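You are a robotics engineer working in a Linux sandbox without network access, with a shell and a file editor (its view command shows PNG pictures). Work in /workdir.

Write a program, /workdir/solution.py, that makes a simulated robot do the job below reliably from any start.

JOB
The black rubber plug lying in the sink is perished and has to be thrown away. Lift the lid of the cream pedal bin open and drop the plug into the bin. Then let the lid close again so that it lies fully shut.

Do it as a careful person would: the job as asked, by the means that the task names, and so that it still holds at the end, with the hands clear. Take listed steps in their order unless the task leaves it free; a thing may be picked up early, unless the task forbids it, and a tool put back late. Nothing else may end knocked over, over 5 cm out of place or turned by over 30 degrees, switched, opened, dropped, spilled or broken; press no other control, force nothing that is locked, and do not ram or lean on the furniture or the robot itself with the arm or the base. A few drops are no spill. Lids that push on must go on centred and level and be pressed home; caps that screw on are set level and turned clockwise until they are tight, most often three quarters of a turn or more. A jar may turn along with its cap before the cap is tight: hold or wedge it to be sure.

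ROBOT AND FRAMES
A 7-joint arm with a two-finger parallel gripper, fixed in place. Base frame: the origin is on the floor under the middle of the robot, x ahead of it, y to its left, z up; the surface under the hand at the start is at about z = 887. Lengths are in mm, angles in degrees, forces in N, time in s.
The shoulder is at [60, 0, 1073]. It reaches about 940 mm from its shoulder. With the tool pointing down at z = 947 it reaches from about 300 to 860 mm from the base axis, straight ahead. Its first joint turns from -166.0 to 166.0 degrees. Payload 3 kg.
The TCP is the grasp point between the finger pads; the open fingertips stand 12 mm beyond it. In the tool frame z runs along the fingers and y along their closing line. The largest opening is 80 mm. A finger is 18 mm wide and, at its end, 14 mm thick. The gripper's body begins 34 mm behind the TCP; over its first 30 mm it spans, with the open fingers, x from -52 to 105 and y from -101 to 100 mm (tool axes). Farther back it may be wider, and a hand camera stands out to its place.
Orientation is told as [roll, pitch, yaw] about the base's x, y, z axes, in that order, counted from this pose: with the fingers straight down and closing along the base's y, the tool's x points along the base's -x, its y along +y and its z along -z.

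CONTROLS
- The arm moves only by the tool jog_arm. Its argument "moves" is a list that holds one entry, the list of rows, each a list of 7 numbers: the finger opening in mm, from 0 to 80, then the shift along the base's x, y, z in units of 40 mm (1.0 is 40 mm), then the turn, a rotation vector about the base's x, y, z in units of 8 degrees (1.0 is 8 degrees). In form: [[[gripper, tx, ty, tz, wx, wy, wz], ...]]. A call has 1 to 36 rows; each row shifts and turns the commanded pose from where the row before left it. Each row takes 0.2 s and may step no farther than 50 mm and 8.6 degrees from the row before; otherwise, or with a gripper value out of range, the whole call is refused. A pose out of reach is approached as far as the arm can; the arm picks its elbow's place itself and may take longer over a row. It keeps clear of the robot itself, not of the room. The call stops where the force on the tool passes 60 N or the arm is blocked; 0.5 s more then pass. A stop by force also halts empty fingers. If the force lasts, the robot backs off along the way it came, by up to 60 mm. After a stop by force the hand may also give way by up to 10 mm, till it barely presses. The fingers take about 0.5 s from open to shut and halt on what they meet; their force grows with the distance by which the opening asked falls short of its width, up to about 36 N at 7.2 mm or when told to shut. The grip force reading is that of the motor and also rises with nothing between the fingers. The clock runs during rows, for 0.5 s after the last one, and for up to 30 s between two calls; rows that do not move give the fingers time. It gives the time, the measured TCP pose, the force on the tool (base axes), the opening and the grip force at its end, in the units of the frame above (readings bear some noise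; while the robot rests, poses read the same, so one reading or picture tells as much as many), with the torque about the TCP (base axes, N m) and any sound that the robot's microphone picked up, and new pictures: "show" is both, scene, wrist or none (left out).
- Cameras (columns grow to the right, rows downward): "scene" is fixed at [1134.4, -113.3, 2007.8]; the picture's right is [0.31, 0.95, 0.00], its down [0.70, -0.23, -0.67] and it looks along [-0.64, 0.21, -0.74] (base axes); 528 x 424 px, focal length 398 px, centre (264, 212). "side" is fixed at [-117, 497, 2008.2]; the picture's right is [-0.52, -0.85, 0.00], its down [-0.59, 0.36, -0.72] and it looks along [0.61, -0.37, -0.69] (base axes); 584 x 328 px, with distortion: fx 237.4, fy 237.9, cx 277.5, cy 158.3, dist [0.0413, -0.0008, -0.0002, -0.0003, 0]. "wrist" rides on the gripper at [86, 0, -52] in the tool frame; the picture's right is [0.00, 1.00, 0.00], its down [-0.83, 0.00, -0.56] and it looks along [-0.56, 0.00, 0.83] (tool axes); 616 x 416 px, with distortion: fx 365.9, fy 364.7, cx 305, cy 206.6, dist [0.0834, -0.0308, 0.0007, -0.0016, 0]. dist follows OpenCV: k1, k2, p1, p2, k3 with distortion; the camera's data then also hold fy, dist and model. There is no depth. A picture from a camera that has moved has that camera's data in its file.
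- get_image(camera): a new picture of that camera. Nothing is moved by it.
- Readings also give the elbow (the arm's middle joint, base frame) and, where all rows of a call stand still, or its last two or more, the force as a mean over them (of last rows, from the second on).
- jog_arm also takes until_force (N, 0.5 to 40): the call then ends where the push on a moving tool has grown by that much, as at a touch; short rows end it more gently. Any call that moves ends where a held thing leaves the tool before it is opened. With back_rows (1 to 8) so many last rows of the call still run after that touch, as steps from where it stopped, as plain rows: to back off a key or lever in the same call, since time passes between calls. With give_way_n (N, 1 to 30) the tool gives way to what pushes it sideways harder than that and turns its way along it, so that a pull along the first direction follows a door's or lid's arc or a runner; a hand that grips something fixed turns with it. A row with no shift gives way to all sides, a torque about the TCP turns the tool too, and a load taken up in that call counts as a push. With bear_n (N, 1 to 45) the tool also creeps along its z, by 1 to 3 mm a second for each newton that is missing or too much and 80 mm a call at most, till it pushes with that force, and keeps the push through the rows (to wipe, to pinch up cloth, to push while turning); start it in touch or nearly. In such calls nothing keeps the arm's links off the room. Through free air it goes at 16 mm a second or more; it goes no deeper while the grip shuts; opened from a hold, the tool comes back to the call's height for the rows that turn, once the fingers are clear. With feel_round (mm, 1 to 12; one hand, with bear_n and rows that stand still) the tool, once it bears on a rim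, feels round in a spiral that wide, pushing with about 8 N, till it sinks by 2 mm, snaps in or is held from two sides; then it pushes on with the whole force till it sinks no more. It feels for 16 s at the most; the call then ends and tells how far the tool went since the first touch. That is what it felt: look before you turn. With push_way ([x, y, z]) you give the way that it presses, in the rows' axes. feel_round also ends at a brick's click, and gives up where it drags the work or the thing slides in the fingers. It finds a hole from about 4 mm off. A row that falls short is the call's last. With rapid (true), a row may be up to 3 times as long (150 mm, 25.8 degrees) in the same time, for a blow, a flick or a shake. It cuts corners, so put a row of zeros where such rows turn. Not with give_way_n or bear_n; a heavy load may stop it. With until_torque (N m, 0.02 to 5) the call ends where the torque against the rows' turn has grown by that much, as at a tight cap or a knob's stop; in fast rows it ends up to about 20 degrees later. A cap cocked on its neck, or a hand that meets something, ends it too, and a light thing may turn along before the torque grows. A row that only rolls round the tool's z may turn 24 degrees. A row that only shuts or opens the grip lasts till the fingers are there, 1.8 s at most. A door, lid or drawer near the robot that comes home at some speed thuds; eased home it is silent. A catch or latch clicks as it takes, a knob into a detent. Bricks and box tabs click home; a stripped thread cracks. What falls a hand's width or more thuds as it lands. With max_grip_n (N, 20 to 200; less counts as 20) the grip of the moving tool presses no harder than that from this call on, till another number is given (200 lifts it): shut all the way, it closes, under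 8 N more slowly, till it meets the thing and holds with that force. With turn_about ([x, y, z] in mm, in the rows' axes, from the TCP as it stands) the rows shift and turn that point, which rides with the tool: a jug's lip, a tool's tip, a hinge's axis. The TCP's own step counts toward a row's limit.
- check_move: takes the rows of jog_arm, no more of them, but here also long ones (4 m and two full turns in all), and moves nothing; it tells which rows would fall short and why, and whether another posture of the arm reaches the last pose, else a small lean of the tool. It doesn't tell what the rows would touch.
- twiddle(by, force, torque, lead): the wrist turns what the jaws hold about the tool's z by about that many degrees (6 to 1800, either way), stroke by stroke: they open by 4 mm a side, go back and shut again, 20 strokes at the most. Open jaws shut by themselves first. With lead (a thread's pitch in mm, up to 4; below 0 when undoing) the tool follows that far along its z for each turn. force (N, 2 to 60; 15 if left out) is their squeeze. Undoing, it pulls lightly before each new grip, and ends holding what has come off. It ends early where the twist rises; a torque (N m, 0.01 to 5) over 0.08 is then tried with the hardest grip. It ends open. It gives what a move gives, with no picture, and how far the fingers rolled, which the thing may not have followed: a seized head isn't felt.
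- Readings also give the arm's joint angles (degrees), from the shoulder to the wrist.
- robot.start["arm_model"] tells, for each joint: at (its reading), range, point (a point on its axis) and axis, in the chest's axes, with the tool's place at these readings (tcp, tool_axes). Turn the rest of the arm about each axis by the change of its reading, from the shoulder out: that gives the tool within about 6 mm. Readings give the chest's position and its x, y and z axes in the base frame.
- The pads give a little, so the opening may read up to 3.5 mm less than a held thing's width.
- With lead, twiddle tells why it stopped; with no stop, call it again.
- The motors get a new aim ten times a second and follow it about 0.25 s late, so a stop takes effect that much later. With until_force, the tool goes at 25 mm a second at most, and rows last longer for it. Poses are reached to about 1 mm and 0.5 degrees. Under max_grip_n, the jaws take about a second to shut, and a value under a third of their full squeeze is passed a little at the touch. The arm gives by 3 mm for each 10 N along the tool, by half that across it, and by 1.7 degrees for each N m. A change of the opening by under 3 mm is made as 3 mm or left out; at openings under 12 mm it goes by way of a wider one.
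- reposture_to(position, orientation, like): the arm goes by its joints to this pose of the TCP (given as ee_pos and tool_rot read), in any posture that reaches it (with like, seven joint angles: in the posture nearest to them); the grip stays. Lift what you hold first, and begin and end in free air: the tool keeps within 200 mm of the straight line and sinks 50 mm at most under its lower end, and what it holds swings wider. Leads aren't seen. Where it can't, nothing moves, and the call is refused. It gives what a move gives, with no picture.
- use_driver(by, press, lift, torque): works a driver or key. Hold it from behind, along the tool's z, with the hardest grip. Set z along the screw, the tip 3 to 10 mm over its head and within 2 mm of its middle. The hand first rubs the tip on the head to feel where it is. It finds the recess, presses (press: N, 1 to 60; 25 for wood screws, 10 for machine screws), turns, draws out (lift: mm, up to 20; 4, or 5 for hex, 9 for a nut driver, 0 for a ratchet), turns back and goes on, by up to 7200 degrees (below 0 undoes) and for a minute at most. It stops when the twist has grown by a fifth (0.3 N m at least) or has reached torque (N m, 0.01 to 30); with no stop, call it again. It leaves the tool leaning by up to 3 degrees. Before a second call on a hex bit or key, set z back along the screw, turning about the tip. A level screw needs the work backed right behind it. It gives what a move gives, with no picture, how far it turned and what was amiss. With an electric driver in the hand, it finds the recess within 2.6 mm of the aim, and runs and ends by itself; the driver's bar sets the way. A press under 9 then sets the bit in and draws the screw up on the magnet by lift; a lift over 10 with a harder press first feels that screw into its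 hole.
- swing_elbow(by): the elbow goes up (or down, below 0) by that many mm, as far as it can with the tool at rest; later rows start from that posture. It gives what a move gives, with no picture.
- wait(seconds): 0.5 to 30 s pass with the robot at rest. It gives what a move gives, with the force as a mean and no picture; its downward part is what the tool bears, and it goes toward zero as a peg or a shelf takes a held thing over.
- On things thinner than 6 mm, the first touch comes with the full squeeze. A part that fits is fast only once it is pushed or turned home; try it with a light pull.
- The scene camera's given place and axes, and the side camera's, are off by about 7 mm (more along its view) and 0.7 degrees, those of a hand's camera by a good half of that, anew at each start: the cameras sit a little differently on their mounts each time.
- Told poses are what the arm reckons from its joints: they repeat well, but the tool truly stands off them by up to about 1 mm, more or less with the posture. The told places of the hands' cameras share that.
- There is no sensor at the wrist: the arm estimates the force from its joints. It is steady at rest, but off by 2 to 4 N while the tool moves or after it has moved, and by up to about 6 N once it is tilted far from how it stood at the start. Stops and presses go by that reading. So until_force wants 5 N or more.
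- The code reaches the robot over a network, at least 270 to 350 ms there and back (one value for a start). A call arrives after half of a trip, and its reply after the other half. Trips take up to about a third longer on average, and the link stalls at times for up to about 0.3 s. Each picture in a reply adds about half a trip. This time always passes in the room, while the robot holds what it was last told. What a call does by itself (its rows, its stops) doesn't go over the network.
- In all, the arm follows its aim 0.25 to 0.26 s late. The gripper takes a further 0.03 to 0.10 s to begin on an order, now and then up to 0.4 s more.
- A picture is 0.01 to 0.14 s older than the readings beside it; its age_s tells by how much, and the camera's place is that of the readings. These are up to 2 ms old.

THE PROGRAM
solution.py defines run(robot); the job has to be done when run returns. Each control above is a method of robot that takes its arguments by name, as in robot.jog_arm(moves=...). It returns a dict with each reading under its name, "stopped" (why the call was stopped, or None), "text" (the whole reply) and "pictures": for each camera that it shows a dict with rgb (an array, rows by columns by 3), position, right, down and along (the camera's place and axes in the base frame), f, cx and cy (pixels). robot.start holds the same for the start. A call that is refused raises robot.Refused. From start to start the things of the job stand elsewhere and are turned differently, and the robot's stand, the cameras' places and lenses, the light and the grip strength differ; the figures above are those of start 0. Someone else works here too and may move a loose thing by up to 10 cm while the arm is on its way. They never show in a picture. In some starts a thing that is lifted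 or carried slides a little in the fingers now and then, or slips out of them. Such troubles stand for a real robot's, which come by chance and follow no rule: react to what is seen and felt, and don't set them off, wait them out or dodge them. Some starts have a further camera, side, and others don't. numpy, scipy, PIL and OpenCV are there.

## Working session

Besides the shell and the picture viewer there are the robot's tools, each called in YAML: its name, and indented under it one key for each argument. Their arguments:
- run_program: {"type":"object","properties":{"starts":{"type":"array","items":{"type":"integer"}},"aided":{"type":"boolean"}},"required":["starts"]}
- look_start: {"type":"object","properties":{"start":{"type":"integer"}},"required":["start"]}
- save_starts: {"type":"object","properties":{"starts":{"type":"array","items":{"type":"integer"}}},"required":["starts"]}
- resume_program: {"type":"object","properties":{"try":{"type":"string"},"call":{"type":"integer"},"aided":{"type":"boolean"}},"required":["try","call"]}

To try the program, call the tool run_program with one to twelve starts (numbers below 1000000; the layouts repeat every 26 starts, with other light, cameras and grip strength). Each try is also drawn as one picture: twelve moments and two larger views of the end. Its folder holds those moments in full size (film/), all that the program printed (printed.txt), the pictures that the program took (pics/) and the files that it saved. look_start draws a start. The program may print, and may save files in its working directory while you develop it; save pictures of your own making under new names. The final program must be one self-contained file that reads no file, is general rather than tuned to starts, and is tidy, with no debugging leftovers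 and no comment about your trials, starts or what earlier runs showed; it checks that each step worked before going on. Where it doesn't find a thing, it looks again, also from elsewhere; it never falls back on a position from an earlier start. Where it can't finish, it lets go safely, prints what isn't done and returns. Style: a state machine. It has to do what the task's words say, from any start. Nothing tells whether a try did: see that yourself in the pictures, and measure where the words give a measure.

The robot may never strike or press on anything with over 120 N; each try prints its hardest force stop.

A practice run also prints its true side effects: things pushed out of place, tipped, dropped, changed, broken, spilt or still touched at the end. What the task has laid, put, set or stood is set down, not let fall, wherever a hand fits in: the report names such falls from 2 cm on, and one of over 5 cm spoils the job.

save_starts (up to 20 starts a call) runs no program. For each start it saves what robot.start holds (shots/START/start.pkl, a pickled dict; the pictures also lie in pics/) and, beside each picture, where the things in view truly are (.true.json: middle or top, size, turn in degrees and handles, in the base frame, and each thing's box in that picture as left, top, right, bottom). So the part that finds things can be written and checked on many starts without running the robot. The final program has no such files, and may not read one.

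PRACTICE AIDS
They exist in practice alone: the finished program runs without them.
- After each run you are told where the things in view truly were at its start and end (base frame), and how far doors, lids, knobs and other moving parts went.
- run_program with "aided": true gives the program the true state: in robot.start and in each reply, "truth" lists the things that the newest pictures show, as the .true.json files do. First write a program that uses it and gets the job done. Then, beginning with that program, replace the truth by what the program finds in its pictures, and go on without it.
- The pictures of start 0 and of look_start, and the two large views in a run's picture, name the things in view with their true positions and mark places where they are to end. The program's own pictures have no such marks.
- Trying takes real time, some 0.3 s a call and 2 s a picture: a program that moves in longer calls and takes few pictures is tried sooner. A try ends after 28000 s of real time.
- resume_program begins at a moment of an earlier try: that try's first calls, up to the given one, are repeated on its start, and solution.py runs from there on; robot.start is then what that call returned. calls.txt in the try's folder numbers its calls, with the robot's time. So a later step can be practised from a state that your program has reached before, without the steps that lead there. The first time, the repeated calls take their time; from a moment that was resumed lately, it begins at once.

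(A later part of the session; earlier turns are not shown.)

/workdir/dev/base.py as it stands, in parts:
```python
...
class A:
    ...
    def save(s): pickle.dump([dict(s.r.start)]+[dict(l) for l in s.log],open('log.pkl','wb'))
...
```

run_program:
  starts: [1040,1041,1042,1043,1044,1045,1046,1047,1048,1049,1050,1051]

```text
start 1040: the program ran to its end; ended at 186 s after 88 calls; force stops 0; side effects: none; picture: runs/019_start1040/film.png
truly, at the start (base frame, mm): pedal bin lid middle [669.0, 101.0, 1250.0], turned to -0.0 degrees (shut 0.0, open 94.0); sink plug middle [467.0, 497.0, 661.0], turned 59.0 degrees; pedal bin middle [668.0, 100.0, 1059.0], turned 178.0 degrees
truly, at the end (base frame, mm): pedal bin lid middle [669.0, 101.0, 1250.0], turned to -0.0 degrees (shut 0.0, open 94.0); sink plug middle [663.0, 102.0, 925.0], turned 24.0 degrees; pedal bin middle [668.0, 100.0, 1059.0], turned 178.0 degrees
truly, parts that move: pedal bin lid turns from 0 (shut) to 94 (open) degrees: -0 at the start, -0 to 85.5 on the way, -0 at the end; pedal turns from 0 (shut) to 6 (open) degrees: -0 at the start, -0 to -0 on the way, -0 at the end; extractor switch turns from -10 (shut) to 10 (open) degrees: -10 at the start, -10 to -10 on the way, -10 at the end; water heat dial turns from 0 (shut) to 210 (open) degrees: 70 at the start, 70 to 70 on the way, 70 at the end; mixer lever turns from 0 (shut) to 28 (open) degrees: -0 at the start, -0 to -0 on the way, -0 at the end; mixer spout turns from -45 (shut) to 45 (open) degrees: 19 at the start, 19 to 19 on the way, 19 at the end; mixer head turns from -60 (shut) to 60 (open) degrees: -60 at the start, -60 to -60 on the way, -60 at the end; gas cock turns from 0 (shut)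 to 90 (open) degrees: 90 at the start, 90 to 90 on the way, 90 at the end
PICK_PLUG: the plug isn't where it was seen
Done: the plug lies in the bin and the lid is shut.

start 1041: the program ran to its end; ended at 165 s after 79 calls; force stops 0; side effects: none; picture: runs/019_start1041/film.png
truly, at the start (base frame, mm): pedal bin lid middle [603.0, 369.0, 1258.0], turned to -0.0 degrees (shut 0.0, open 94.0); sink plug middle [134.0, 732.0, 670.0], turned 157.0 degrees; pedal bin middle [604.0, 369.0, 1068.0], turned -97.0 degrees
truly, at the end (base frame, mm): pedal bin lid middle [603.0, 369.0, 1258.0], turned to -0.0 degrees (shut 0.0, open 94.0); sink plug middle [602.0, 363.0, 934.0], turned 119.0 degrees; pedal bin middle [604.0, 369.0, 1068.0], turned -97.0 degrees
truly, parts that move: pedal bin lid turns from 0 (shut) to 94 (open) degrees: -0 at the start, -0 to 85.6 on the way, -0 at the end; pedal turns from 0 (shut) to 6 (open) degrees: -0 at the start, -0 to -0 on the way, -0 at the end; extractor switch turns from -10 (shut) to 10 (open) degrees: -10 at the start, -10 to -10 on the way, -10 at the end; mixer spout turns from -45 (shut) to 45 (open) degrees: 19 at the start, 19 to 19 on the way, 19 at the end; mixer lever turns from 0 (shut) to 28 (open) degrees: -0 at the start, -0 to -0 on the way, -0 at the end; mixer head turns from -60 (shut) to 60 (open) degrees: -60 at the start, -60 to -60 on the way, -60 at the end
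Done: the plug lies in the bin and the lid is shut.

start 1042: the program ran to its end; ended at 185 s after 92 calls; force stops 0; side effects: none; picture: runs/019_start1042/film.png
truly, at the start (base frame, mm): pedal bin lid middle [439.0, 350.0, 1251.0], turned to -0.0 degrees (shut 0.0, open 94.0); sink plug middle [81.0, 602.0, 662.0], turned -41.0 degrees; pedal bin middle [440.0, 350.0, 1060.0], turned -49.0 degrees
truly, at the end (base frame, mm): pedal bin lid middle [439.0, 350.0, 1251.0], turned to -0.0 degrees (shut 0.0, open 94.0); sink plug middle [447.0, 361.0, 926.0], turned -90.0 degrees; pedal bin middle [440.0, 350.0, 1060.0], turned -49.0 degrees
truly, parts that move: pedal bin lid turns from 0 (shut) to 94 (open) degrees: -0 at the start, -0 to 85.4 on the way, -0 at the end; pedal turns from 0 (shut) to 6 (open) degrees: -0 at the start, -0 to -0 on the way, -0 at the end; extractor switch turns from -10 (shut) to 10 (open) degrees: -10 at the start, -10 to -10 on the way, -10 at the end; mixer spout turns from -45 (shut) to 45 (open) degrees: 19 at the start, 19 to 19 on the way, 19 at the end; mixer lever turns from 0 (shut) to 28 (open) degrees: -0 at the start, -0 to -0 on the way, -0 at the end; mixer head turns from -60 (shut) to 60 (open) degrees: -60 at the start, -60 to -60 on the way, -60 at the end
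Done: the plug lies in the bin and the lid is shut.

start 1043: the program ran to its end; ended at 186 s after 94 calls; force stops 0; side effects: none; picture: runs/019_start1043/film.png
truly, at the start (base frame, mm): pedal bin lid middle [666.0, 64.0, 1252.0], turned to -0.0 degrees (shut 0.0, open 94.0); sink plug middle [654.0, 558.0, 664.0], turned 141.0 degrees; pedal bin middle [667.0, 64.0, 1062.0], turned -109.0 degrees; extractor switch middle [867.0, -140.0, 1465.0], turned to -10.0 degrees (shut -10.0, open 10.0); pedal middle [525.0, 112.0, 928.0], turned to -0.0 degrees (shut 0.0, open 6.0)
truly, at the end (base frame, mm): pedal bin lid middle [666.0, 64.0, 1252.0], turned to -0.0 degrees (shut 0.0, open 94.0); sink plug middle [660.0, 58.0, 928.0], turned 99.0 degrees; pedal bin middle [667.0, 64.0, 1062.0], turned -109.0 degrees
truly, parts that move: pedal bin lid turns from 0 (shut) to 94 (open) degrees: -0 at the start, -0 to 85.6 on the way, -0 at the end; extractor switch turns from -10 (shut) to 10 (open) degrees: -10 at the start, -10 to -10 on the way, -10 at the end; pedal turns from 0 (shut) to 6 (open) degrees: -0 at the start, -0 to -0 on the way, -0 at the end; mixer spout turns from -45 (shut) to 45 (open) degrees: 19 at the start, 19 to 19 on the way, 19 at the end; mixer head turns from -60 (shut) to 60 (open) degrees: -60 at the start, -60 to -60 on the way, -60 at the end; mixer lever turns from 0 (shut) to 28 (open) degrees: -0 at the start, -0 to -0 on the way, -0 at the end; water heat dial turns from 0 (shut) to 210 (open) degrees: 70 at the start, 70 to 70 on the way, 70 at the end
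Done: the plug lies in the bin and the lid is shut.

start 1044: the program ran to its end; ended at 162 s after 82 calls; force stops 0; side effects: none; picture: runs/019_start1044/film.png
truly, at the start (base frame, mm): pedal bin lid middle [557.0, -7.0, 1243.0], turned to -0.0 degrees (shut 0.0, open 94.0); sink plug middle [544.0, 593.0, 654.0], turned -55.0 degrees; pedal bin middle [558.0, -8.0, 1052.0], turned -148.0 degrees; pedal middle [478.0, 118.0, 919.0], turned to -0.0 degrees (shut 0.0, open 6.0); extractor switch middle [864.0, -110.0, 1455.0], turned to -10.0 degrees (shut -10.0, open 10.0)
truly, at the end (base frame, mm): pedal bin lid middle [557.0, -7.0, 1243.0], turned to -0.0 degrees (shut 0.0, open 94.0); sink plug middle [554.0, -6.0, 918.0], turned -144.0 degrees; pedal bin middle [558.0, -8.0, 1052.0], turned -148.0 degrees
truly, parts that move: pedal bin lid turns from 0 (shut) to 94 (open) degrees: -0 at the start, -0 to 85.4 on the way, -0 at the end; pedal turns from 0 (shut) to 6 (open) degrees: -0 at the start, -0 to -0 on the way, -0 at the end; extractor switch turns from -10 (shut) to 10 (open) degrees: -10 at the start, -10 to -10 on the way, -10 at the end; mixer spout turns from -45 (shut) to 45 (open) degrees: 19 at the start, 19 to 19 on the way, 19 at the end; mixer head turns from -60 (shut) to 60 (open) degrees: -60 at the start, -60 to -60 on the way, -60 at the end; mixer lever turns from 0 (shut) to 28 (open) degrees: -0 at the start, -0 to -0 on the way, -0 at the end
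Done: the plug lies in the bin and the lid is shut.

start 1045: the program ran to its end; ended at 173 s after 85 calls; force stops 0; side effects: none; picture: runs/019_start1045/film.png
truly, at the start (base frame, mm): pedal bin lid middle [683.0, -126.0, 1246.0], turned to -0.0 degrees (shut 0.0, open 94.0); sink plug middle [547.0, 233.0, 657.0], turned -1.0 degrees; pedal bin middle [684.0, -126.0, 1055.0], turned -125.0 degrees; pedal middle [561.0, -40.0, 922.0], turned to -0.0 degrees (shut 0.0, open 6.0); extractor switch middle [853.0, -260.0, 1458.0], turned to -10.0 degrees (shut -10.0, open 10.0)
truly, at the end (base frame, mm): pedal bin lid middle [683.0, -126.0, 1246.0], turned to -0.0 degrees (shut 0.0, open 94.0); sink plug middle [697.0, -130.0, 921.0], turned -48.0 degrees; pedal bin middle [684.0, -126.0, 1055.0], turned -125.0 degrees
truly, parts that move: pedal bin lid turns from 0 (shut) to 94 (open) degrees: -0 at the start, -0 to 85.8 on the way, -0 at the end; pedal turns from 0 (shut) to 6 (open) degrees: -0 at the start, -0 to -0 on the way, -0 at the end; extractor switch turns from -10 (shut) to 10 (open) degrees: -10 at the start, -10 to -10 on the way, -10 at the end; mixer spout turns from -45 (shut) to 45 (open) degrees: 19 at the start, 19 to 19 on the way, 19 at the end; mixer lever turns from 0 (shut) to 28 (open) degrees: -0 at the start, -0 to -0 on the way, -0 at the end; mixer head turns from -60 (shut) to 60 (open) degrees: -60 at the start, -60 to -60 on the way, -60 at the end; water heat dial turns from 0 (shut) to 210 (open) degrees: 70 at the start, 70 to 70 on the way, 70 at the end
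Done: the plug lies in the bin and the lid is shut.

start 1046: the program ran to its end; ended at 170 s after 86 calls; force stops 0; side effects: none; picture: runs/019_start1046/film.png
truly, at the start (base frame, mm): pedal bin lid middle [613.0, 35.0, 1256.0], turned to -0.0 degrees (shut 0.0, open 94.0); sink plug middle [442.0, 472.0, 667.0], turned -167.0 degrees; pedal bin middle [613.0, 34.0, 1065.0], turned -149.0 degrees; pedal middle [536.0, 163.0, 931.0], turned to -0.0 degrees (shut 0.0, open 6.0)
truly, at the end (base frame, mm): pedal bin lid middle [613.0, 35.0, 1256.0], turned to -0.0 degrees (shut 0.0, open 94.0); pedal bin middle [613.0, 34.0, 1065.0], turned -149.0 degrees
truly, parts that move: pedal bin lid turns from 0 (shut) to 94 (open) degrees: -0 at the start, -0 to 85.4 on the way, -0 at the end; pedal turns from 0 (shut) to 6 (open) degrees: -0 at the start, -0 to -0 on the way, -0 at the end; extractor switch turns from -10 (shut) to 10 (open) degrees: -10 at the start, -10 to -10 on the way, -10 at the end; mixer spout turns from -45 (shut) to 45 (open) degrees: 19 at the start, 19 to 19 on the way, 19 at the end; mixer lever turns from 0 (shut) to 28 (open) degrees: -0 at the start, -0 to -0 on the way, -0 at the end; mixer head turns from -60 (shut) to 60 (open) degrees: -60 at the start, -60 to -60 on the way, -60 at the end
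Done: the plug lies in the bin and the lid is shut.

start 1047: the program ran to its end; ended at 184 s after 92 calls; force stops 0; side effects: none; picture: runs/019_start1047/film.png
truly, at the start (base frame, mm): pedal bin lid middle [436.0, -429.0, 1253.0], turned to -0.0 degrees (shut 0.0, open 94.0); sink plug middle [690.0, -13.0, 665.0], turned -4.0 degrees; pedal bin middle [436.0, -430.0, 1063.0], turned -162.0 degrees
truly, at the end (base frame, mm): pedal bin lid middle [436.0, -429.0, 1253.0], turned to -0.0 degrees (shut 0.0, open 94.0); sink plug middle [433.0, -442.0, 929.0], turned -15.0 degrees; pedal bin middle [436.0, -430.0, 1063.0], turned -162.0 degrees
truly, parts that move: pedal bin lid turns from 0 (shut) to 94 (open) degrees: -0 at the start, -0 to 85.6 on the way, -0 at the end; pedal turns from 0 (shut) to 6 (open) degrees: -0 at the start, -0 to -0 on the way, -0 at the end; extractor switch turns from -10 (shut) to 10 (open) degrees: -10 at the start, -10 to -10 on the way, -10 at the end; mixer spout turns from -45 (shut) to 45 (open) degrees: 19 at the start, 19 to 19 on the way, 19 at the end; mixer head turns from -60 (shut) to 60 (open) degrees: -60 at the start, -60 to -60 on the way, -60 at the end; mixer lever turns from 0 (shut) to 28 (open) degrees: -0 at the start, -0 to -0 on the way, -0 at the end
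Done: the plug lies in the bin and the lid is shut.

start 1048: the program ran to its end; ended at 182 s after 87 calls; force stops 0; side effects: none; picture: runs/019_start1048/film.png
truly, at the start (base frame, mm): pedal bin lid middle [567.0, -82.0, 1256.0], turned to -0.0 degrees (shut 0.0, open 94.0); sink plug middle [579.0, 367.0, 667.0], turned -31.0 degrees; pedal bin middle [567.0, -81.0, 1065.0], turned -47.0 degrees; extractor switch middle [878.0, -261.0, 1469.0], turned to -10.0 degrees (shut -10.0, open 10.0); pedal middle [458.0, -184.0, 932.0], turned to -0.0 degrees (shut 0.0, open 6.0)
truly, at the end (base frame, mm): pedal bin lid middle [567.0, -82.0, 1256.0], turned to -0.0 degrees (shut 0.0, open 94.0); sink plug middle [515.0, -98.0, 931.0], turned 16.0 degrees; pedal bin middle [567.0, -81.0, 1065.0], turned -47.0 degrees
truly, parts that move: pedal bin lid turns from 0 (shut) to 94 (open) degrees: -0 at the start, -0 to 85.4 on the way, -0 at the end; extractor switch turns from -10 (shut) to 10 (open) degrees: -10 at the start, -10 to -10 on the way, -10 at the end; pedal turns from 0 (shut) to 6 (open) degrees: -0 at the start, -0 to -0 on the way, -0 at the end; mixer spout turns from -45 (shut) to 45 (open) degrees: 19 at the start, 19 to 19 on the way, 19 at the end; mixer head turns from -60 (shut) to 60 (open) degrees: -60 at the start, -60 to -60 on the way, -60 at the end; mixer lever turns from 0 (shut) to 28 (open) degrees: -0 at the start, -0 to -0 on the way, -0 at the end; water heat dial turns from 0 (shut) to 210 (open) degrees: 70 at the start, 70 to 70 on the way, 70 at the end
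Done: the plug lies in the bin and the lid is shut.

start 1049: the program ran to its end; ended at 183 s after 90 calls; force stops 0; side effects: none; picture: runs/019_start1049/film.png
truly, at the start (base frame, mm): pedal bin lid middle [609.0, -368.0, 1245.0], turned to -0.0 degrees (shut 0.0, open 94.0); sink plug middle [725.0, -37.0, 657.0], turned -13.0 degrees; pedal bin middle [608.0, -368.0, 1055.0], turned 106.0 degrees
truly, at the end (base frame, mm): pedal bin lid middle [609.0, -368.0, 1245.0], turned to -0.0 degrees (shut 0.0, open 94.0); sink plug middle [606.0, -367.0, 921.0], turned -3.0 degrees; pedal bin middle [608.0, -368.0, 1055.0], turned 106.0 degrees
truly, parts that move: pedal bin lid turns from 0 (shut) to 94 (open) degrees: -0 at the start, -0 to 85.3 on the way, -0 at the end; extractor switch turns from -10 (shut) to 10 (open) degrees: -10 at the start, -10 to -10 on the way, -10 at the end; pedal turns from 0 (shut) to 6 (open) degrees: -0 at the start, -0 to -0 on the way, -0 at the end; water heat dial turns from 0 (shut) to 210 (open) degrees: 70 at the start, 70 to 70 on the way, 70 at the end; mixer spout turns from -45 (shut) to 45 (open) degrees: 19 at the start, 19 to 19 on the way, 19 at the end; mixer lever turns from 0 (shut) to 28 (open) degrees: -0 at the start, -0 to -0 on the way, -0 at the end; mixer head turns from -60 (shut) to 60 (open) degrees: -60 at the start, -60 to -60 on the way, -60 at the end; water heater switch turns from -10 (shut) to 10 (open) degrees: 10 at the start, 10 to 10 on the way, 10 at the end
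PICK_PLUG: the plug isn't where it was seen
Done: the plug lies in the bin and the lid is shut.

start 1050: the program ran to its end; ended at 165 s after 82 calls; force stops 0; side effects: none; picture: runs/019_start1050/film.png
truly, at the start (base frame, mm): pedal bin lid middle [465.0, 206.0, 1258.0], turned to -0.0 degrees (shut 0.0, open 94.0); sink plug middle [101.0, 633.0, 670.0], turned -141.0 degrees; pedal bin middle [465.0, 205.0, 1068.0], turned -176.0 degrees
truly, at the end (base frame, mm): pedal bin lid middle [465.0, 206.0, 1258.0], turned to -0.0 degrees (shut 0.0, open 94.0); sink plug middle [453.0, 218.0, 934.0], turned 94.0 degrees; pedal bin middle [465.0, 205.0, 1068.0], turned -176.0 degrees
truly, parts that move: pedal bin lid turns from 0 (shut) to 94 (open) degrees: -0 at the start, -0 to 85.6 on the way, -0 at the end; pedal turns from 0 (shut) to 6 (open) degrees: -0 at the start, -0 to -0 on the way, -0 at the end; extractor switch turns from -10 (shut) to 10 (open) degrees: -10 at the start, -10 to -10 on the way, -10 at the end; mixer spout turns from -45 (shut) to 45 (open) degrees: 19 at the start, 19 to 19 on the way, 19 at the end; mixer lever turns from 0 (shut) to 28 (open) degrees: -0 at the start, -0 to -0 on the way, -0 at the end; mixer head turns from -60 (shut) to 60 (open) degrees: -60 at the start, -60 to -60 on the way, -60 at the end
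Done: the plug lies in the bin and the lid is shut.

start 1051: the program ran to its end; ended at 195 s after 91 calls; force stops 0; side effects: none; picture: runs/019_start1051/film.png
truly, at the start (base frame, mm): pedal bin lid middle [432.0, -368.0, 1241.0], turned to -0.0 degrees (shut 0.0, open 94.0); sink plug middle [743.0, -196.0, 652.0], turned -160.0 degrees; pedal bin middle [433.0, -367.0, 1050.0], turned -14.0 degrees
truly, at the end (base frame, mm): pedal bin lid middle [432.0, -368.0, 1241.0], turned to -0.0 degrees (shut 0.0, open 94.0); sink plug middle [421.0, -379.0, 916.0], turned -169.0 degrees; pedal bin middle [433.0, -367.0, 1050.0], turned -14.0 degrees
truly, parts that move: pedal bin lid turns from 0 (shut) to 94 (open) degrees: -0 at the start, -0 to 85.2 on the way, -0 at the end; extractor switch turns from -10 (shut) to 10 (open) degrees: -10 at the start, -10 to -10 on the way, -10 at the end; pedal turns from 0 (shut) to 6 (open) degrees: -0 at the start, -0 to -0 on the way, -0 at the end; water heat dial turns from 0 (shut) to 210 (open) degrees: 70 at the start, 70 to 70 on the way, 70 at the end; water heater switch turns from -10 (shut) to 10 (open) degrees: 10 at the start, 10 to 10 on the way, 10 at the end; mixer spout turns from -45 (shut) to 45 (open) degrees: 19 at the start, 19 to 19 on the way, 19 at the end; mixer lever turns from 0 (shut) to 28 (open) degrees: -0 at the start, -0 to -0 on the way, -0 at the end; mixer head turns from -60 (shut) to 60 (open) degrees: -60 at the start, -60 to -60 on the way, -60 at the end
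Done: the plug lies in the bin and the lid is shut.
```

View /workdir/runs/019_start1046/film.png

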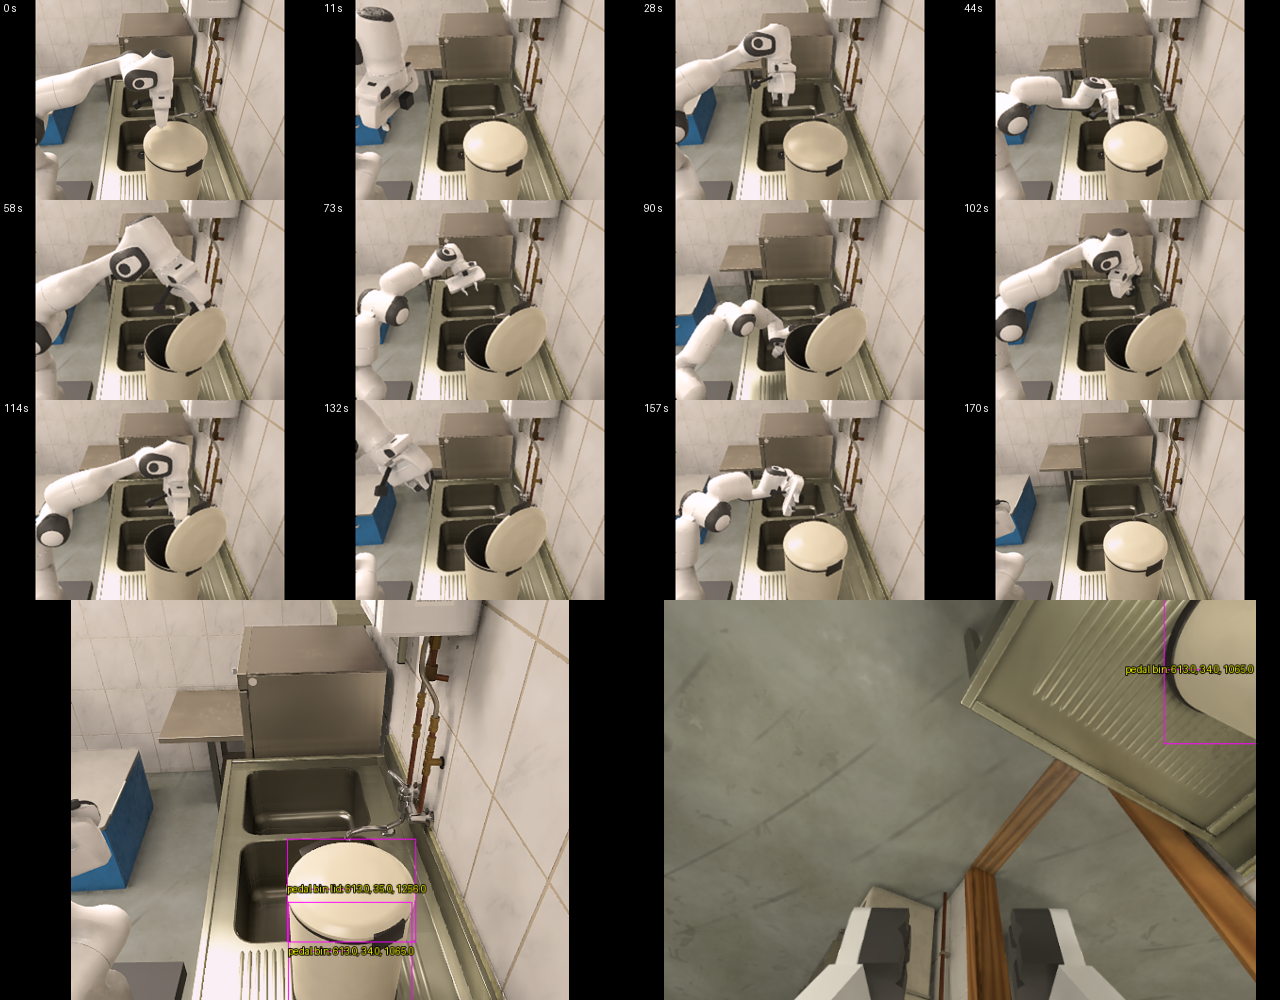

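```bash
cd /workdir/runs/019_start1046 && ls pics | grep png; tail -40 calls.txt | cut -c1-160
```

```text
000_scene.png
000_wrist.png
001_wrist.png
005_wrist.png
007_wrist.png
010_wrist.png
012_wrist.png
016_wrist.png
021_wrist.png
026_wrist.png
037_wrist.png
043_wrist.png
047_wrist.png
056_wrist.png
058_wrist.png
061_wrist.png
068_wrist.png
078_wrist.png
082_wrist.png
085_wrist.png
090_wrist.png
101_wrist.png
106_wrist.png
46 93.0 s jog_arm
47 93.3 s get_image
48 95.1 s jog_arm
49 99.4 s jog_arm
50 101.7 s reposture_to
51 103.2 s reposture_to
52 103.5 s get_image
53 106.1 s jog_arm
54 108.0 s jog_arm
55 110.4 s jog_arm
56 112.2 s reposture_to
57 113.9 s reposture_to
58 115.6 s reposture_to
59 117.3 s reposture_to
60 117.7 s get_image
61 119.7 s reposture_to
62 121.6 s reposture_to
63 121.9 s get_image
64 124.0 s reposture_to
65 126.5 s reposture_to
66 126.8 s get_image
67 132.4 s jog_arm
68 134.1 s reposture_to
69 135.7 s reposture_to
70 136.0 s get_image
71 139.2 s jog_arm
72 147.2 s jog_arm
73 150.2 s jog_arm
74 152.4 s jog_arm
75 154.2 s jog_arm
76 156.6 s reposture_to
77 158.2 s reposture_to
78 159.8 s reposture_to
79 160.1 s get_image
80 162.0 s reposture_to
81 163.6 s reposture_to
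82 165.4 s reposture_to
83 165.7 s get_image
84 168.4 s reposture_to
85 170.1 s reposture_to
```

```bash
cd /workdir/runs/019_start1046 && python -c "
from PIL import Image
import numpy as np
a=np.asarray(Image.open('pics/078_wrist.png').convert('RGB')).astype(float)
b=(np.clip(a/255,0,1)**0.5*255).astype('uint8')
Image.fromarray(np.hstack([a.astype('uint8'),b])).save('/workdir/dev/inbin_1046.png')"
```

```text
(no output)
```

View /workdir/dev/inbin_1046.png

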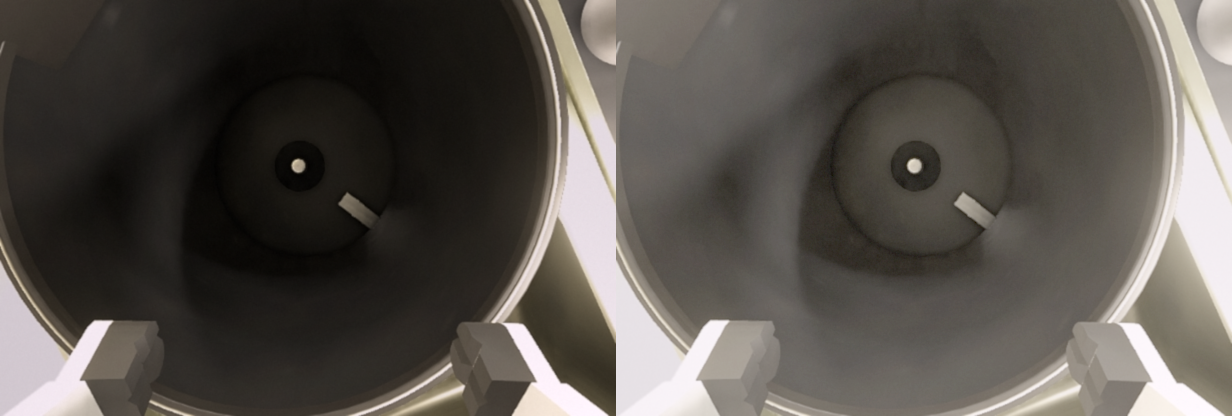

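run_program:
  starts: [1052,1053,1054,1055,1056,1057,1058,1059,1060,1061,1062,1063]

```text
start 1052: the program ran to its end; ended at 189 s after 93 calls; force stops 0; side effects: none; picture: runs/020_start1052/film.png
truly, at the start (base frame, mm): pedal bin lid middle [191.0, -621.0, 1240.0], turned to -0.0 degrees (shut 0.0, open 94.0); sink plug middle [435.0, -284.0, 652.0], turned -172.0 degrees; pedal bin middle [192.0, -621.0, 1050.0], turned -132.0 degrees; water heater switch middle [802.0, -216.0, 1652.0], turned to 10.0 degrees (shut -10.0, open 10.0)
truly, at the end (base frame, mm): pedal bin lid middle [192.0, -621.0, 1240.0], turned to -0.0 degrees (shut 0.0, open 94.0); sink plug middle [190.0, -626.0, 916.0], turned 165.0 degrees; pedal bin middle [192.0, -621.0, 1050.0], turned -132.0 degrees
truly, parts that move: pedal bin lid turns from 0 (shut) to 94 (open) degrees: -0 at the start, -0 to 85.6 on the way, -0 at the end; water heater switch turns from -10 (shut) to 10 (open) degrees: 10 at the start, 10 to 10 on the way, 10 at the end; pedal turns from 0 (shut) to 6 (open) degrees: -0 at the start, -0 to -0 on the way, -0 at the end; extractor switch turns from -10 (shut) to 10 (open) degrees: -10 at the start, -10 to -10 on the way, -10 at the end; mixer spout turns from -45 (shut) to 45 (open) degrees: 19 at the start, 19 to 19 on the way, 19 at the end; mixer head turns from -60 (shut) to 60 (open) degrees: -60 at the start, -60 to -60 on the way, -60 at the end; mixer lever turns from 0 (shut) to 28 (open) degrees: -0 at the start, -0 to -0 on the way, -0 at the end
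PICK_PLUG: the plug isn't where it was seen
Done: the plug lies in the bin and the lid is shut.

start 1053: the program ran to its end; ended at 159 s after 80 calls; force stops 0; side effects: none; picture: runs/020_start1053/film.png
truly, at the start (base frame, mm): pedal bin lid middle [570.0, -22.0, 1246.0], turned to -0.0 degrees (shut 0.0, open 94.0); sink plug middle [629.0, 337.0, 658.0], turned -61.0 degrees; pedal bin middle [570.0, -23.0, 1056.0], turned -176.0 degrees; extractor switch middle [885.0, -92.0, 1459.0], turned to -10.0 degrees (shut -10.0, open 10.0); pedal middle [560.0, 127.0, 922.0], turned to -0.0 degrees (shut 0.0, open 6.0)
truly, at the end (base frame, mm): pedal bin lid middle [570.0, -22.0, 1246.0], turned to -0.0 degrees (shut 0.0, open 94.0); pedal bin middle [570.0, -23.0, 1056.0], turned -176.0 degrees
truly, parts that move: pedal bin lid turns from 0 (shut) to 94 (open) degrees: -0 at the start, -0 to 85.5 on the way, -0 at the end; extractor switch turns from -10 (shut) to 10 (open) degrees: -10 at the start, -10 to -10 on the way, -10 at the end; pedal turns from 0 (shut) to 6 (open) degrees: -0 at the start, -0 to -0 on the way, -0 at the end; mixer spout turns from -45 (shut) to 45 (open) degrees: 19 at the start, 19 to 19 on the way, 19 at the end; mixer lever turns from 0 (shut) to 28 (open) degrees: -0 at the start, -0 to -0 on the way, -0 at the end; mixer head turns from -60 (shut) to 60 (open) degrees: -60 at the start, -60 to -60 on the way, -60 at the end
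Done: the plug lies in the bin and the lid is shut.

start 1054: the program ran to its end; ended at 189 s after 93 calls; force stops 0; side effects: none; picture: runs/020_start1054/film.png
truly, at the start (base frame, mm): pedal bin lid middle [570.0, 78.0, 1240.0], turned to -0.0 degrees (shut 0.0, open 94.0); sink plug middle [571.0, 465.0, 652.0], turned -14.0 degrees; pedal bin middle [571.0, 78.0, 1050.0], turned -90.0 degrees
truly, at the end (base frame, mm): pedal bin lid middle [570.0, 78.0, 1240.0], turned to -0.0 degrees (shut 0.0, open 94.0); sink plug middle [572.0, 74.0, 916.0], turned -112.0 degrees; pedal bin middle [571.0, 78.0, 1050.0], turned -90.0 degrees
truly, parts that move: pedal bin lid turns from 0 (shut) to 94 (open) degrees: -0 at the start, -0 to 85.2 on the way, -0 at the end; pedal turns from 0 (shut) to 6 (open) degrees: -0 at the start, -0 to -0 on the way, -0 at the end; extractor switch turns from -10 (shut) to 10 (open) degrees: -10 at the start, -10 to -10 on the way, -10 at the end; mixer spout turns from -45 (shut) to 45 (open) degrees: 19 at the start, 19 to 19 on the way, 19 at the end; mixer lever turns from 0 (shut) to 28 (open) degrees: -0 at the start, -0 to -0 on the way, -0 at the end; mixer head turns from -60 (shut) to 60 (open) degrees: -60 at the start, -60 to -60 on the way, -60 at the end; water heat dial turns from 0 (shut) to 210 (open) degrees: 70 at the start, 70 to 70 on the way, 70 at the end
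PICK_PLUG: the plug isn't where it was seen
Done: the plug lies in the bin and the lid is shut.

start 1055: the program ran to its end; ended at 171 s after 86 calls; force stops 0; side effects: none; picture: runs/020_start1055/film.png
truly, at the start (base frame, mm): pedal bin lid middle [697.0, -29.0, 1248.0], turned to -0.0 degrees (shut 0.0, open 94.0); sink plug middle [532.0, 419.0, 659.0], turned -8.0 degrees; pedal bin middle [698.0, -30.0, 1057.0], turned -140.0 degrees; pedal middle [602.0, 86.0, 924.0], turned to -0.0 degrees (shut 0.0, open 6.0)
truly, at the end (base frame, mm): pedal bin lid middle [698.0, -29.0, 1248.0], turned to -0.0 degrees (shut 0.0, open 94.0); sink plug middle [694.0, -32.0, 923.0], turned -30.0 degrees; pedal bin middle [698.0, -30.0, 1057.0], turned -140.0 degrees
truly, parts that move: pedal bin lid turns from 0 (shut) to 94 (open) degrees: -0 at the start, -0 to 85.6 on the way, -0 at the end; pedal turns from 0 (shut) to 6 (open) degrees: -0 at the start, -0 to -0 on the way, -0 at the end; extractor switch turns from -10 (shut) to 10 (open) degrees: -10 at the start, -10 to -10 on the way, -10 at the end; water heat dial turns from 0 (shut) to 210 (open) degrees: 70 at the start, 70 to 70 on the way, 70 at the end; mixer spout turns from -45 (shut) to 45 (open) degrees: 19 at the start, 19 to 19 on the way, 19 at the end; mixer lever turns from 0 (shut) to 28 (open) degrees: -0 at the start, -0 to -0 on the way, -0 at the end; mixer head turns from -60 (shut) to 60 (open) degrees: -60 at the start, -60 to -60 on the way, -60 at the end; water heater switch turns from -10 (shut) to 10 (open) degrees: 10 at the start, 10 to 10 on the way, 10 at the end
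Done: the plug lies in the bin and the lid is shut.

start 1056: the program ran to its end; ended at 181 s after 90 calls; force stops 0; side effects: none; picture: runs/020_start1056/film.png
truly, at the start (base frame, mm): pedal bin lid middle [598.0, -147.0, 1257.0], turned to -0.0 degrees (shut 0.0, open 94.0); sink plug middle [422.0, 385.0, 669.0], turned 150.0 degrees; pedal bin middle [598.0, -146.0, 1067.0], turned 1.0 degrees; extractor switch middle [799.0, -301.0, 1470.0], turned to -10.0 degrees (shut -10.0, open 10.0); pedal middle [601.0, -296.0, 933.0], turned to -0.0 degrees (shut 0.0, open 6.0)
truly, at the end (base frame, mm): pedal bin lid middle [598.0, -147.0, 1257.0], turned to -0.0 degrees (shut 0.0, open 94.0); sink plug middle [585.0, -164.0, 933.0], turned 104.0 degrees; pedal bin middle [598.0, -146.0, 1067.0], turned 1.0 degrees
truly, parts that move: pedal bin lid turns from 0 (shut) to 94 (open) degrees: -0 at the start, -0 to 85.4 on the way, -0 at the end; extractor switch turns from -10 (shut) to 10 (open) degrees: -10 at the start, -10 to -10 on the way, -10 at the end; pedal turns from 0 (shut) to 6 (open) degrees: -0 at the start, -0 to -0 on the way, -0 at the end; water heat dial turns from 0 (shut) to 210 (open) degrees: 70 at the start, 70 to 70 on the way, 70 at the end; gas cock turns from 0 (shut) to 90 (open) degrees: 90 at the start, 90 to 90 on the way, 90 at the end; mixer spout turns from -45 (shut) to 45 (open) degrees: 19 at the start, 19 to 19 on the way, 19 at the end; mixer head turns from -60 (shut) to 60 (open) degrees: -60 at the start, -60 to -60 on the way, -60 at the end; mixer lever turns from 0 (shut) to 28 (open) degrees: -0 at the start, -0 to -0 on the way, -0 at the end
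Done: the plug lies in the bin and the lid is shut.

start 1057: the program ran to its end; ended at 170 s after 84 calls; force stops 0; side effects: none; picture: runs/020_start1057/film.png
truly, at the start (base frame, mm): pedal bin lid middle [581.0, 39.0, 1249.0], turned to -0.0 degrees (shut 0.0, open 94.0); sink plug middle [693.0, 405.0, 660.0], turned 126.0 degrees; pedal bin middle [582.0, 39.0, 1058.0], turned -108.0 degrees; pedal middle [439.0, 85.0, 925.0], turned to -0.0 degrees (shut 0.0, open 6.0)
truly, at the end (base frame, mm): pedal bin lid middle [581.0, 39.0, 1249.0], turned to -0.0 degrees (shut 0.0, open 94.0); pedal bin middle [582.0, 39.0, 1058.0], turned -108.0 degrees
truly, parts that move: pedal bin lid turns from 0 (shut) to 94 (open) degrees: -0 at the start, -0 to 85.4 on the way, -0 at the end; pedal turns from 0 (shut) to 6 (open) degrees: -0 at the start, -0 to -0 on the way, -0 at the end; extractor switch turns from -10 (shut) to 10 (open) degrees: -10 at the start, -10 to -10 on the way, -10 at the end; mixer spout turns from -45 (shut) to 45 (open) degrees: 19 at the start, 19 to 19 on the way, 19 at the end; mixer head turns from -60 (shut) to 60 (open) degrees: -60 at the start, -60 to -60 on the way, -60 at the end; mixer lever turns from 0 (shut) to 28 (open) degrees: -0 at the start, -0 to -0 on the way, -0 at the end
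Done: the plug lies in the bin and the lid is shut.

start 1058: the program ran to its end; ended at 168 s after 84 calls; force stops 0; side effects: none; picture: runs/020_start1058/film.png
truly, at the start (base frame, mm): pedal bin lid middle [632.0, -19.0, 1246.0], turned to -0.0 degrees (shut 0.0, open 94.0); sink plug middle [652.0, 408.0, 658.0], turned 29.0 degrees; pedal bin middle [631.0, -20.0, 1056.0], turned 158.0 degrees; extractor switch middle [848.0, -100.0, 1459.0], turned to -10.0 degrees (shut -10.0, open 10.0); pedal middle [686.0, 120.0, 922.0], turned to -0.0 degrees (shut 0.0, open 6.0)
truly, at the end (base frame, mm): pedal bin lid middle [632.0, -19.0, 1246.0], turned to -0.0 degrees (shut 0.0, open 94.0); sink plug middle [654.0, -54.0, 922.0], turned 9.0 degrees; pedal bin middle [631.0, -20.0, 1056.0], turned 158.0 degrees
truly, parts that move: pedal bin lid turns from 0 (shut) to 94 (open) degrees: -0 at the start, -0 to 85.3 on the way, -0 at the end; extractor switch turns from -10 (shut) to 10 (open) degrees: -10 at the start, -10 to -10 on the way, -10 at the end; pedal turns from 0 (shut) to 6 (open) degrees: -0 at the start, -0 to -0 on the way, -0 at the end; mixer spout turns from -45 (shut) to 45 (open) degrees: 19 at the start, 19 to 19 on the way, 19 at the end; mixer lever turns from 0 (shut) to 28 (open) degrees: -0 at the start, -0 to -0 on the way, -0 at the end; mixer head turns from -60 (shut) to 60 (open) degrees: -60 at the start, -60 to -60 on the way, -60 at the end
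Done: the plug lies in the bin and the lid is shut.

start 1059: the program ran to its end; ended at 164 s after 84 calls; force stops 0; side effects: none; picture: runs/020_start1059/film.png
truly, at the start (base frame, mm): pedal bin lid middle [542.0, -414.0, 1257.0], turned to -0.0 degrees (shut 0.0, open 94.0); sink plug middle [730.0, 24.0, 668.0], turned 164.0 degrees; pedal bin middle [543.0, -414.0, 1066.0], turned -106.0 degrees
truly, at the end (base frame, mm): pedal bin lid middle [542.0, -414.0, 1257.0], turned to -0.0 degrees (shut 0.0, open 94.0); sink plug middle [540.0, -422.0, 932.0], turned 108.0 degrees; pedal bin middle [543.0, -414.0, 1066.0], turned -106.0 degrees
truly, parts that move: pedal bin lid turns from 0 (shut) to 94 (open) degrees: -0 at the start, -0 to 85.8 on the way, -0 at the end; extractor switch turns from -10 (shut) to 10 (open) degrees: -10 at the start, -10 to -10 on the way, -10 at the end; pedal turns from 0 (shut) to 6 (open) degrees: -0 at the start, -0 to -0 on the way, -0 at the end; mixer spout turns from -45 (shut) to 45 (open) degrees: 19 at the start, 19 to 19 on the way, 19 at the end; mixer head turns from -60 (shut) to 60 (open) degrees: -60 at the start, -60 to -60 on the way, -60 at the end; mixer lever turns from 0 (shut) to 28 (open) degrees: -0 at the start, -0 to -0 on the way, -0 at the end
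Done: the plug lies in the bin and the lid is shut.

start 1060: the program ran to its end; ended at 177 s after 93 calls; force stops 0; side effects: none; picture: runs/020_start1060/film.png
truly, at the start (base frame, mm): pedal bin lid middle [519.0, 154.0, 1259.0], turned to -0.0 degrees (shut 0.0, open 94.0); sink plug middle [325.0, 538.0, 670.0], turned -100.0 degrees; pedal bin middle [518.0, 153.0, 1068.0], turned 135.0 degrees
truly, at the end (base frame, mm): pedal bin lid middle [519.0, 154.0, 1259.0], turned to -0.0 degrees (shut 0.0, open 94.0); sink plug middle [521.0, 159.0, 934.0], turned -159.0 degrees; pedal bin middle [518.0, 153.0, 1068.0], turned 135.0 degrees
truly, parts that move: pedal bin lid turns from 0 (shut) to 94 (open) degrees: -0 at the start, -0 to 85.4 on the way, -0 at the end; water heat dial turns from 0 (shut) to 210 (open) degrees: 70 at the start, 70 to 70 on the way, 70 at the end; pedal turns from 0 (shut) to 6 (open) degrees: -0 at the start, -0 to -0 on the way, -0 at the end; mixer spout turns from -45 (shut) to 45 (open) degrees: 19 at the start, 19 to 19 on the way, 19 at the end; mixer lever turns from 0 (shut) to 28 (open) degrees: -0 at the start, -0 to -0 on the way, -0 at the end; mixer head turns from -60 (shut) to 60 (open) degrees: -60 at the start, -60 to -60 on the way, -60 at the end
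Done: the plug lies in the bin and the lid is shut.

start 1061: the program ran to its end; ended at 186 s after 91 calls; force stops 0; side effects: none; picture: runs/020_start1061/film.png
truly, at the start (base frame, mm): pedal bin lid middle [503.0, -482.0, 1250.0], turned to -0.0 degrees (shut 0.0, open 94.0); sink plug middle [727.0, 78.0, 661.0], turned 80.0 degrees; pedal bin middle [504.0, -482.0, 1059.0], turned -109.0 degrees
truly, at the end (base frame, mm): pedal bin lid middle [503.0, -482.0, 1250.0], turned to -0.0 degrees (shut 0.0, open 94.0); sink plug middle [513.0, -495.0, 925.0], turned 116.0 degrees; pedal bin middle [504.0, -482.0, 1059.0], turned -109.0 degrees
truly, parts that move: pedal bin lid turns from 0 (shut) to 94 (open) degrees: -0 at the start, -0 to 85.8 on the way, -0 at the end; extractor switch turns from -10 (shut) to 10 (open) degrees: -10 at the start, -10 to -10 on the way, -10 at the end; pedal turns from 0 (shut) to 6 (open) degrees: -0 at the start, -0 to -0 on the way, -0 at the end; mixer spout turns from -45 (shut) to 45 (open) degrees: 19 at the start, 19 to 19 on the way, 19 at the end; mixer head turns from -60 (shut) to 60 (open) degrees: -60 at the start, -60 to -60 on the way, -60 at the end; mixer lever turns from 0 (shut) to 28 (open) degrees: -0 at the start, -0 to -0 on the way, -0 at the end
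Done: the plug lies in the bin and the lid is shut.

start 1062: the program ran to its end; ended at 161 s after 83 calls; force stops 0; side effects: none; picture: runs/020_start1062/film.png
truly, at the start (base frame, mm): pedal bin lid middle [572.0, 65.0, 1243.0], turned to -0.0 degrees (shut 0.0, open 94.0); sink plug middle [568.0, 373.0, 655.0], turned -19.0 degrees; pedal bin middle [573.0, 64.0, 1052.0], turned -135.0 degrees; pedal middle [467.0, 170.0, 918.0], turned to -0.0 degrees (shut 0.0, open 6.0)
truly, at the end (base frame, mm): pedal bin lid middle [572.0, 65.0, 1243.0], turned to -0.0 degrees (shut 0.0, open 94.0); pedal bin middle [573.0, 64.0, 1052.0], turned -135.0 degrees
truly, parts that move: pedal bin lid turns from 0 (shut) to 94 (open) degrees: -0 at the start, -0 to 85.4 on the way, -0 at the end; pedal turns from 0 (shut) to 6 (open) degrees: -0 at the start, -0 to -0 on the way, -0 at the end; extractor switch turns from -10 (shut) to 10 (open) degrees: -10 at the start, -10 to -10 on the way, -10 at the end; mixer spout turns from -45 (shut) to 45 (open) degrees: 19 at the start, 19 to 19 on the way, 19 at the end
Done: the plug lies in the bin and the lid is shut.

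start 1063: the program ran to its end; ended at 190 s after 93 calls; force stops 0; side effects: none; picture: runs/020_start1063/film.png
truly, at the start (base frame, mm): pedal bin lid middle [398.0, -315.0, 1253.0], turned to -0.0 degrees (shut 0.0, open 94.0); sink plug middle [429.0, 141.0, 664.0], turned 146.0 degrees; pedal bin middle [399.0, -316.0, 1062.0], turned -104.0 degrees; gas cock middle [785.0, 268.0, 1525.0], turned to 90.0 degrees (shut 0.0, open 90.0); mixer lever middle [783.0, 275.0, 1086.0], turned to -0.0 degrees (shut 0.0, open 28.0); mixer head middle [792.0, 262.0, 1060.0], turned to -60.0 degrees (shut -60.0, open 60.0); mixer spout middle [693.0, 217.0, 957.0], turned to 19.0 degrees (shut -45.0, open 45.0); water heat dial middle [627.0, 212.0, 1685.0], turned to 70.0 degrees (shut 0.0, open 210.0)
truly, at the end (base frame, mm): pedal bin lid middle [398.0, -315.0, 1253.0], turned to -0.0 degrees (shut 0.0, open 94.0); sink plug middle [408.0, -342.0, 928.0], turned 131.0 degrees; pedal bin middle [399.0, -316.0, 1062.0], turned -103.0 degrees
truly, parts that move: pedal bin lid turns from 0 (shut) to 94 (open) degrees: -0 at the start, -0 to 85.7 on the way, -0 at the end; gas cock turns from 0 (shut) to 90 (open) degrees: 90 at the start, 90 to 90 on the way, 90 at the end; mixer lever turns from 0 (shut) to 28 (open) degrees: -0 at the start, -0 to -0 on the way, -0 at the end; mixer head turns from -60 (shut) to 60 (open) degrees: -60 at the start, -60 to -60 on the way, -60 at the end; mixer spout turns from -45 (shut) to 45 (open) degrees: 19 at the start, 19 to 19 on the way, 19 at the end; water heat dial turns from 0 (shut) to 210 (open) degrees: 70 at the start, 70 to 70 on the way, 70 at the end; water heater switch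 turns from -10 (shut) to 10 (open) degrees: 10 at the start, 10 to 10 on the way, 10 at the end; pedal turns from 0 (shut) to 6 (open) degrees: -0 at the start, -0 to -0 on the way, -0 at the end
Done: the plug lies in the bin and the lid is shut.
```

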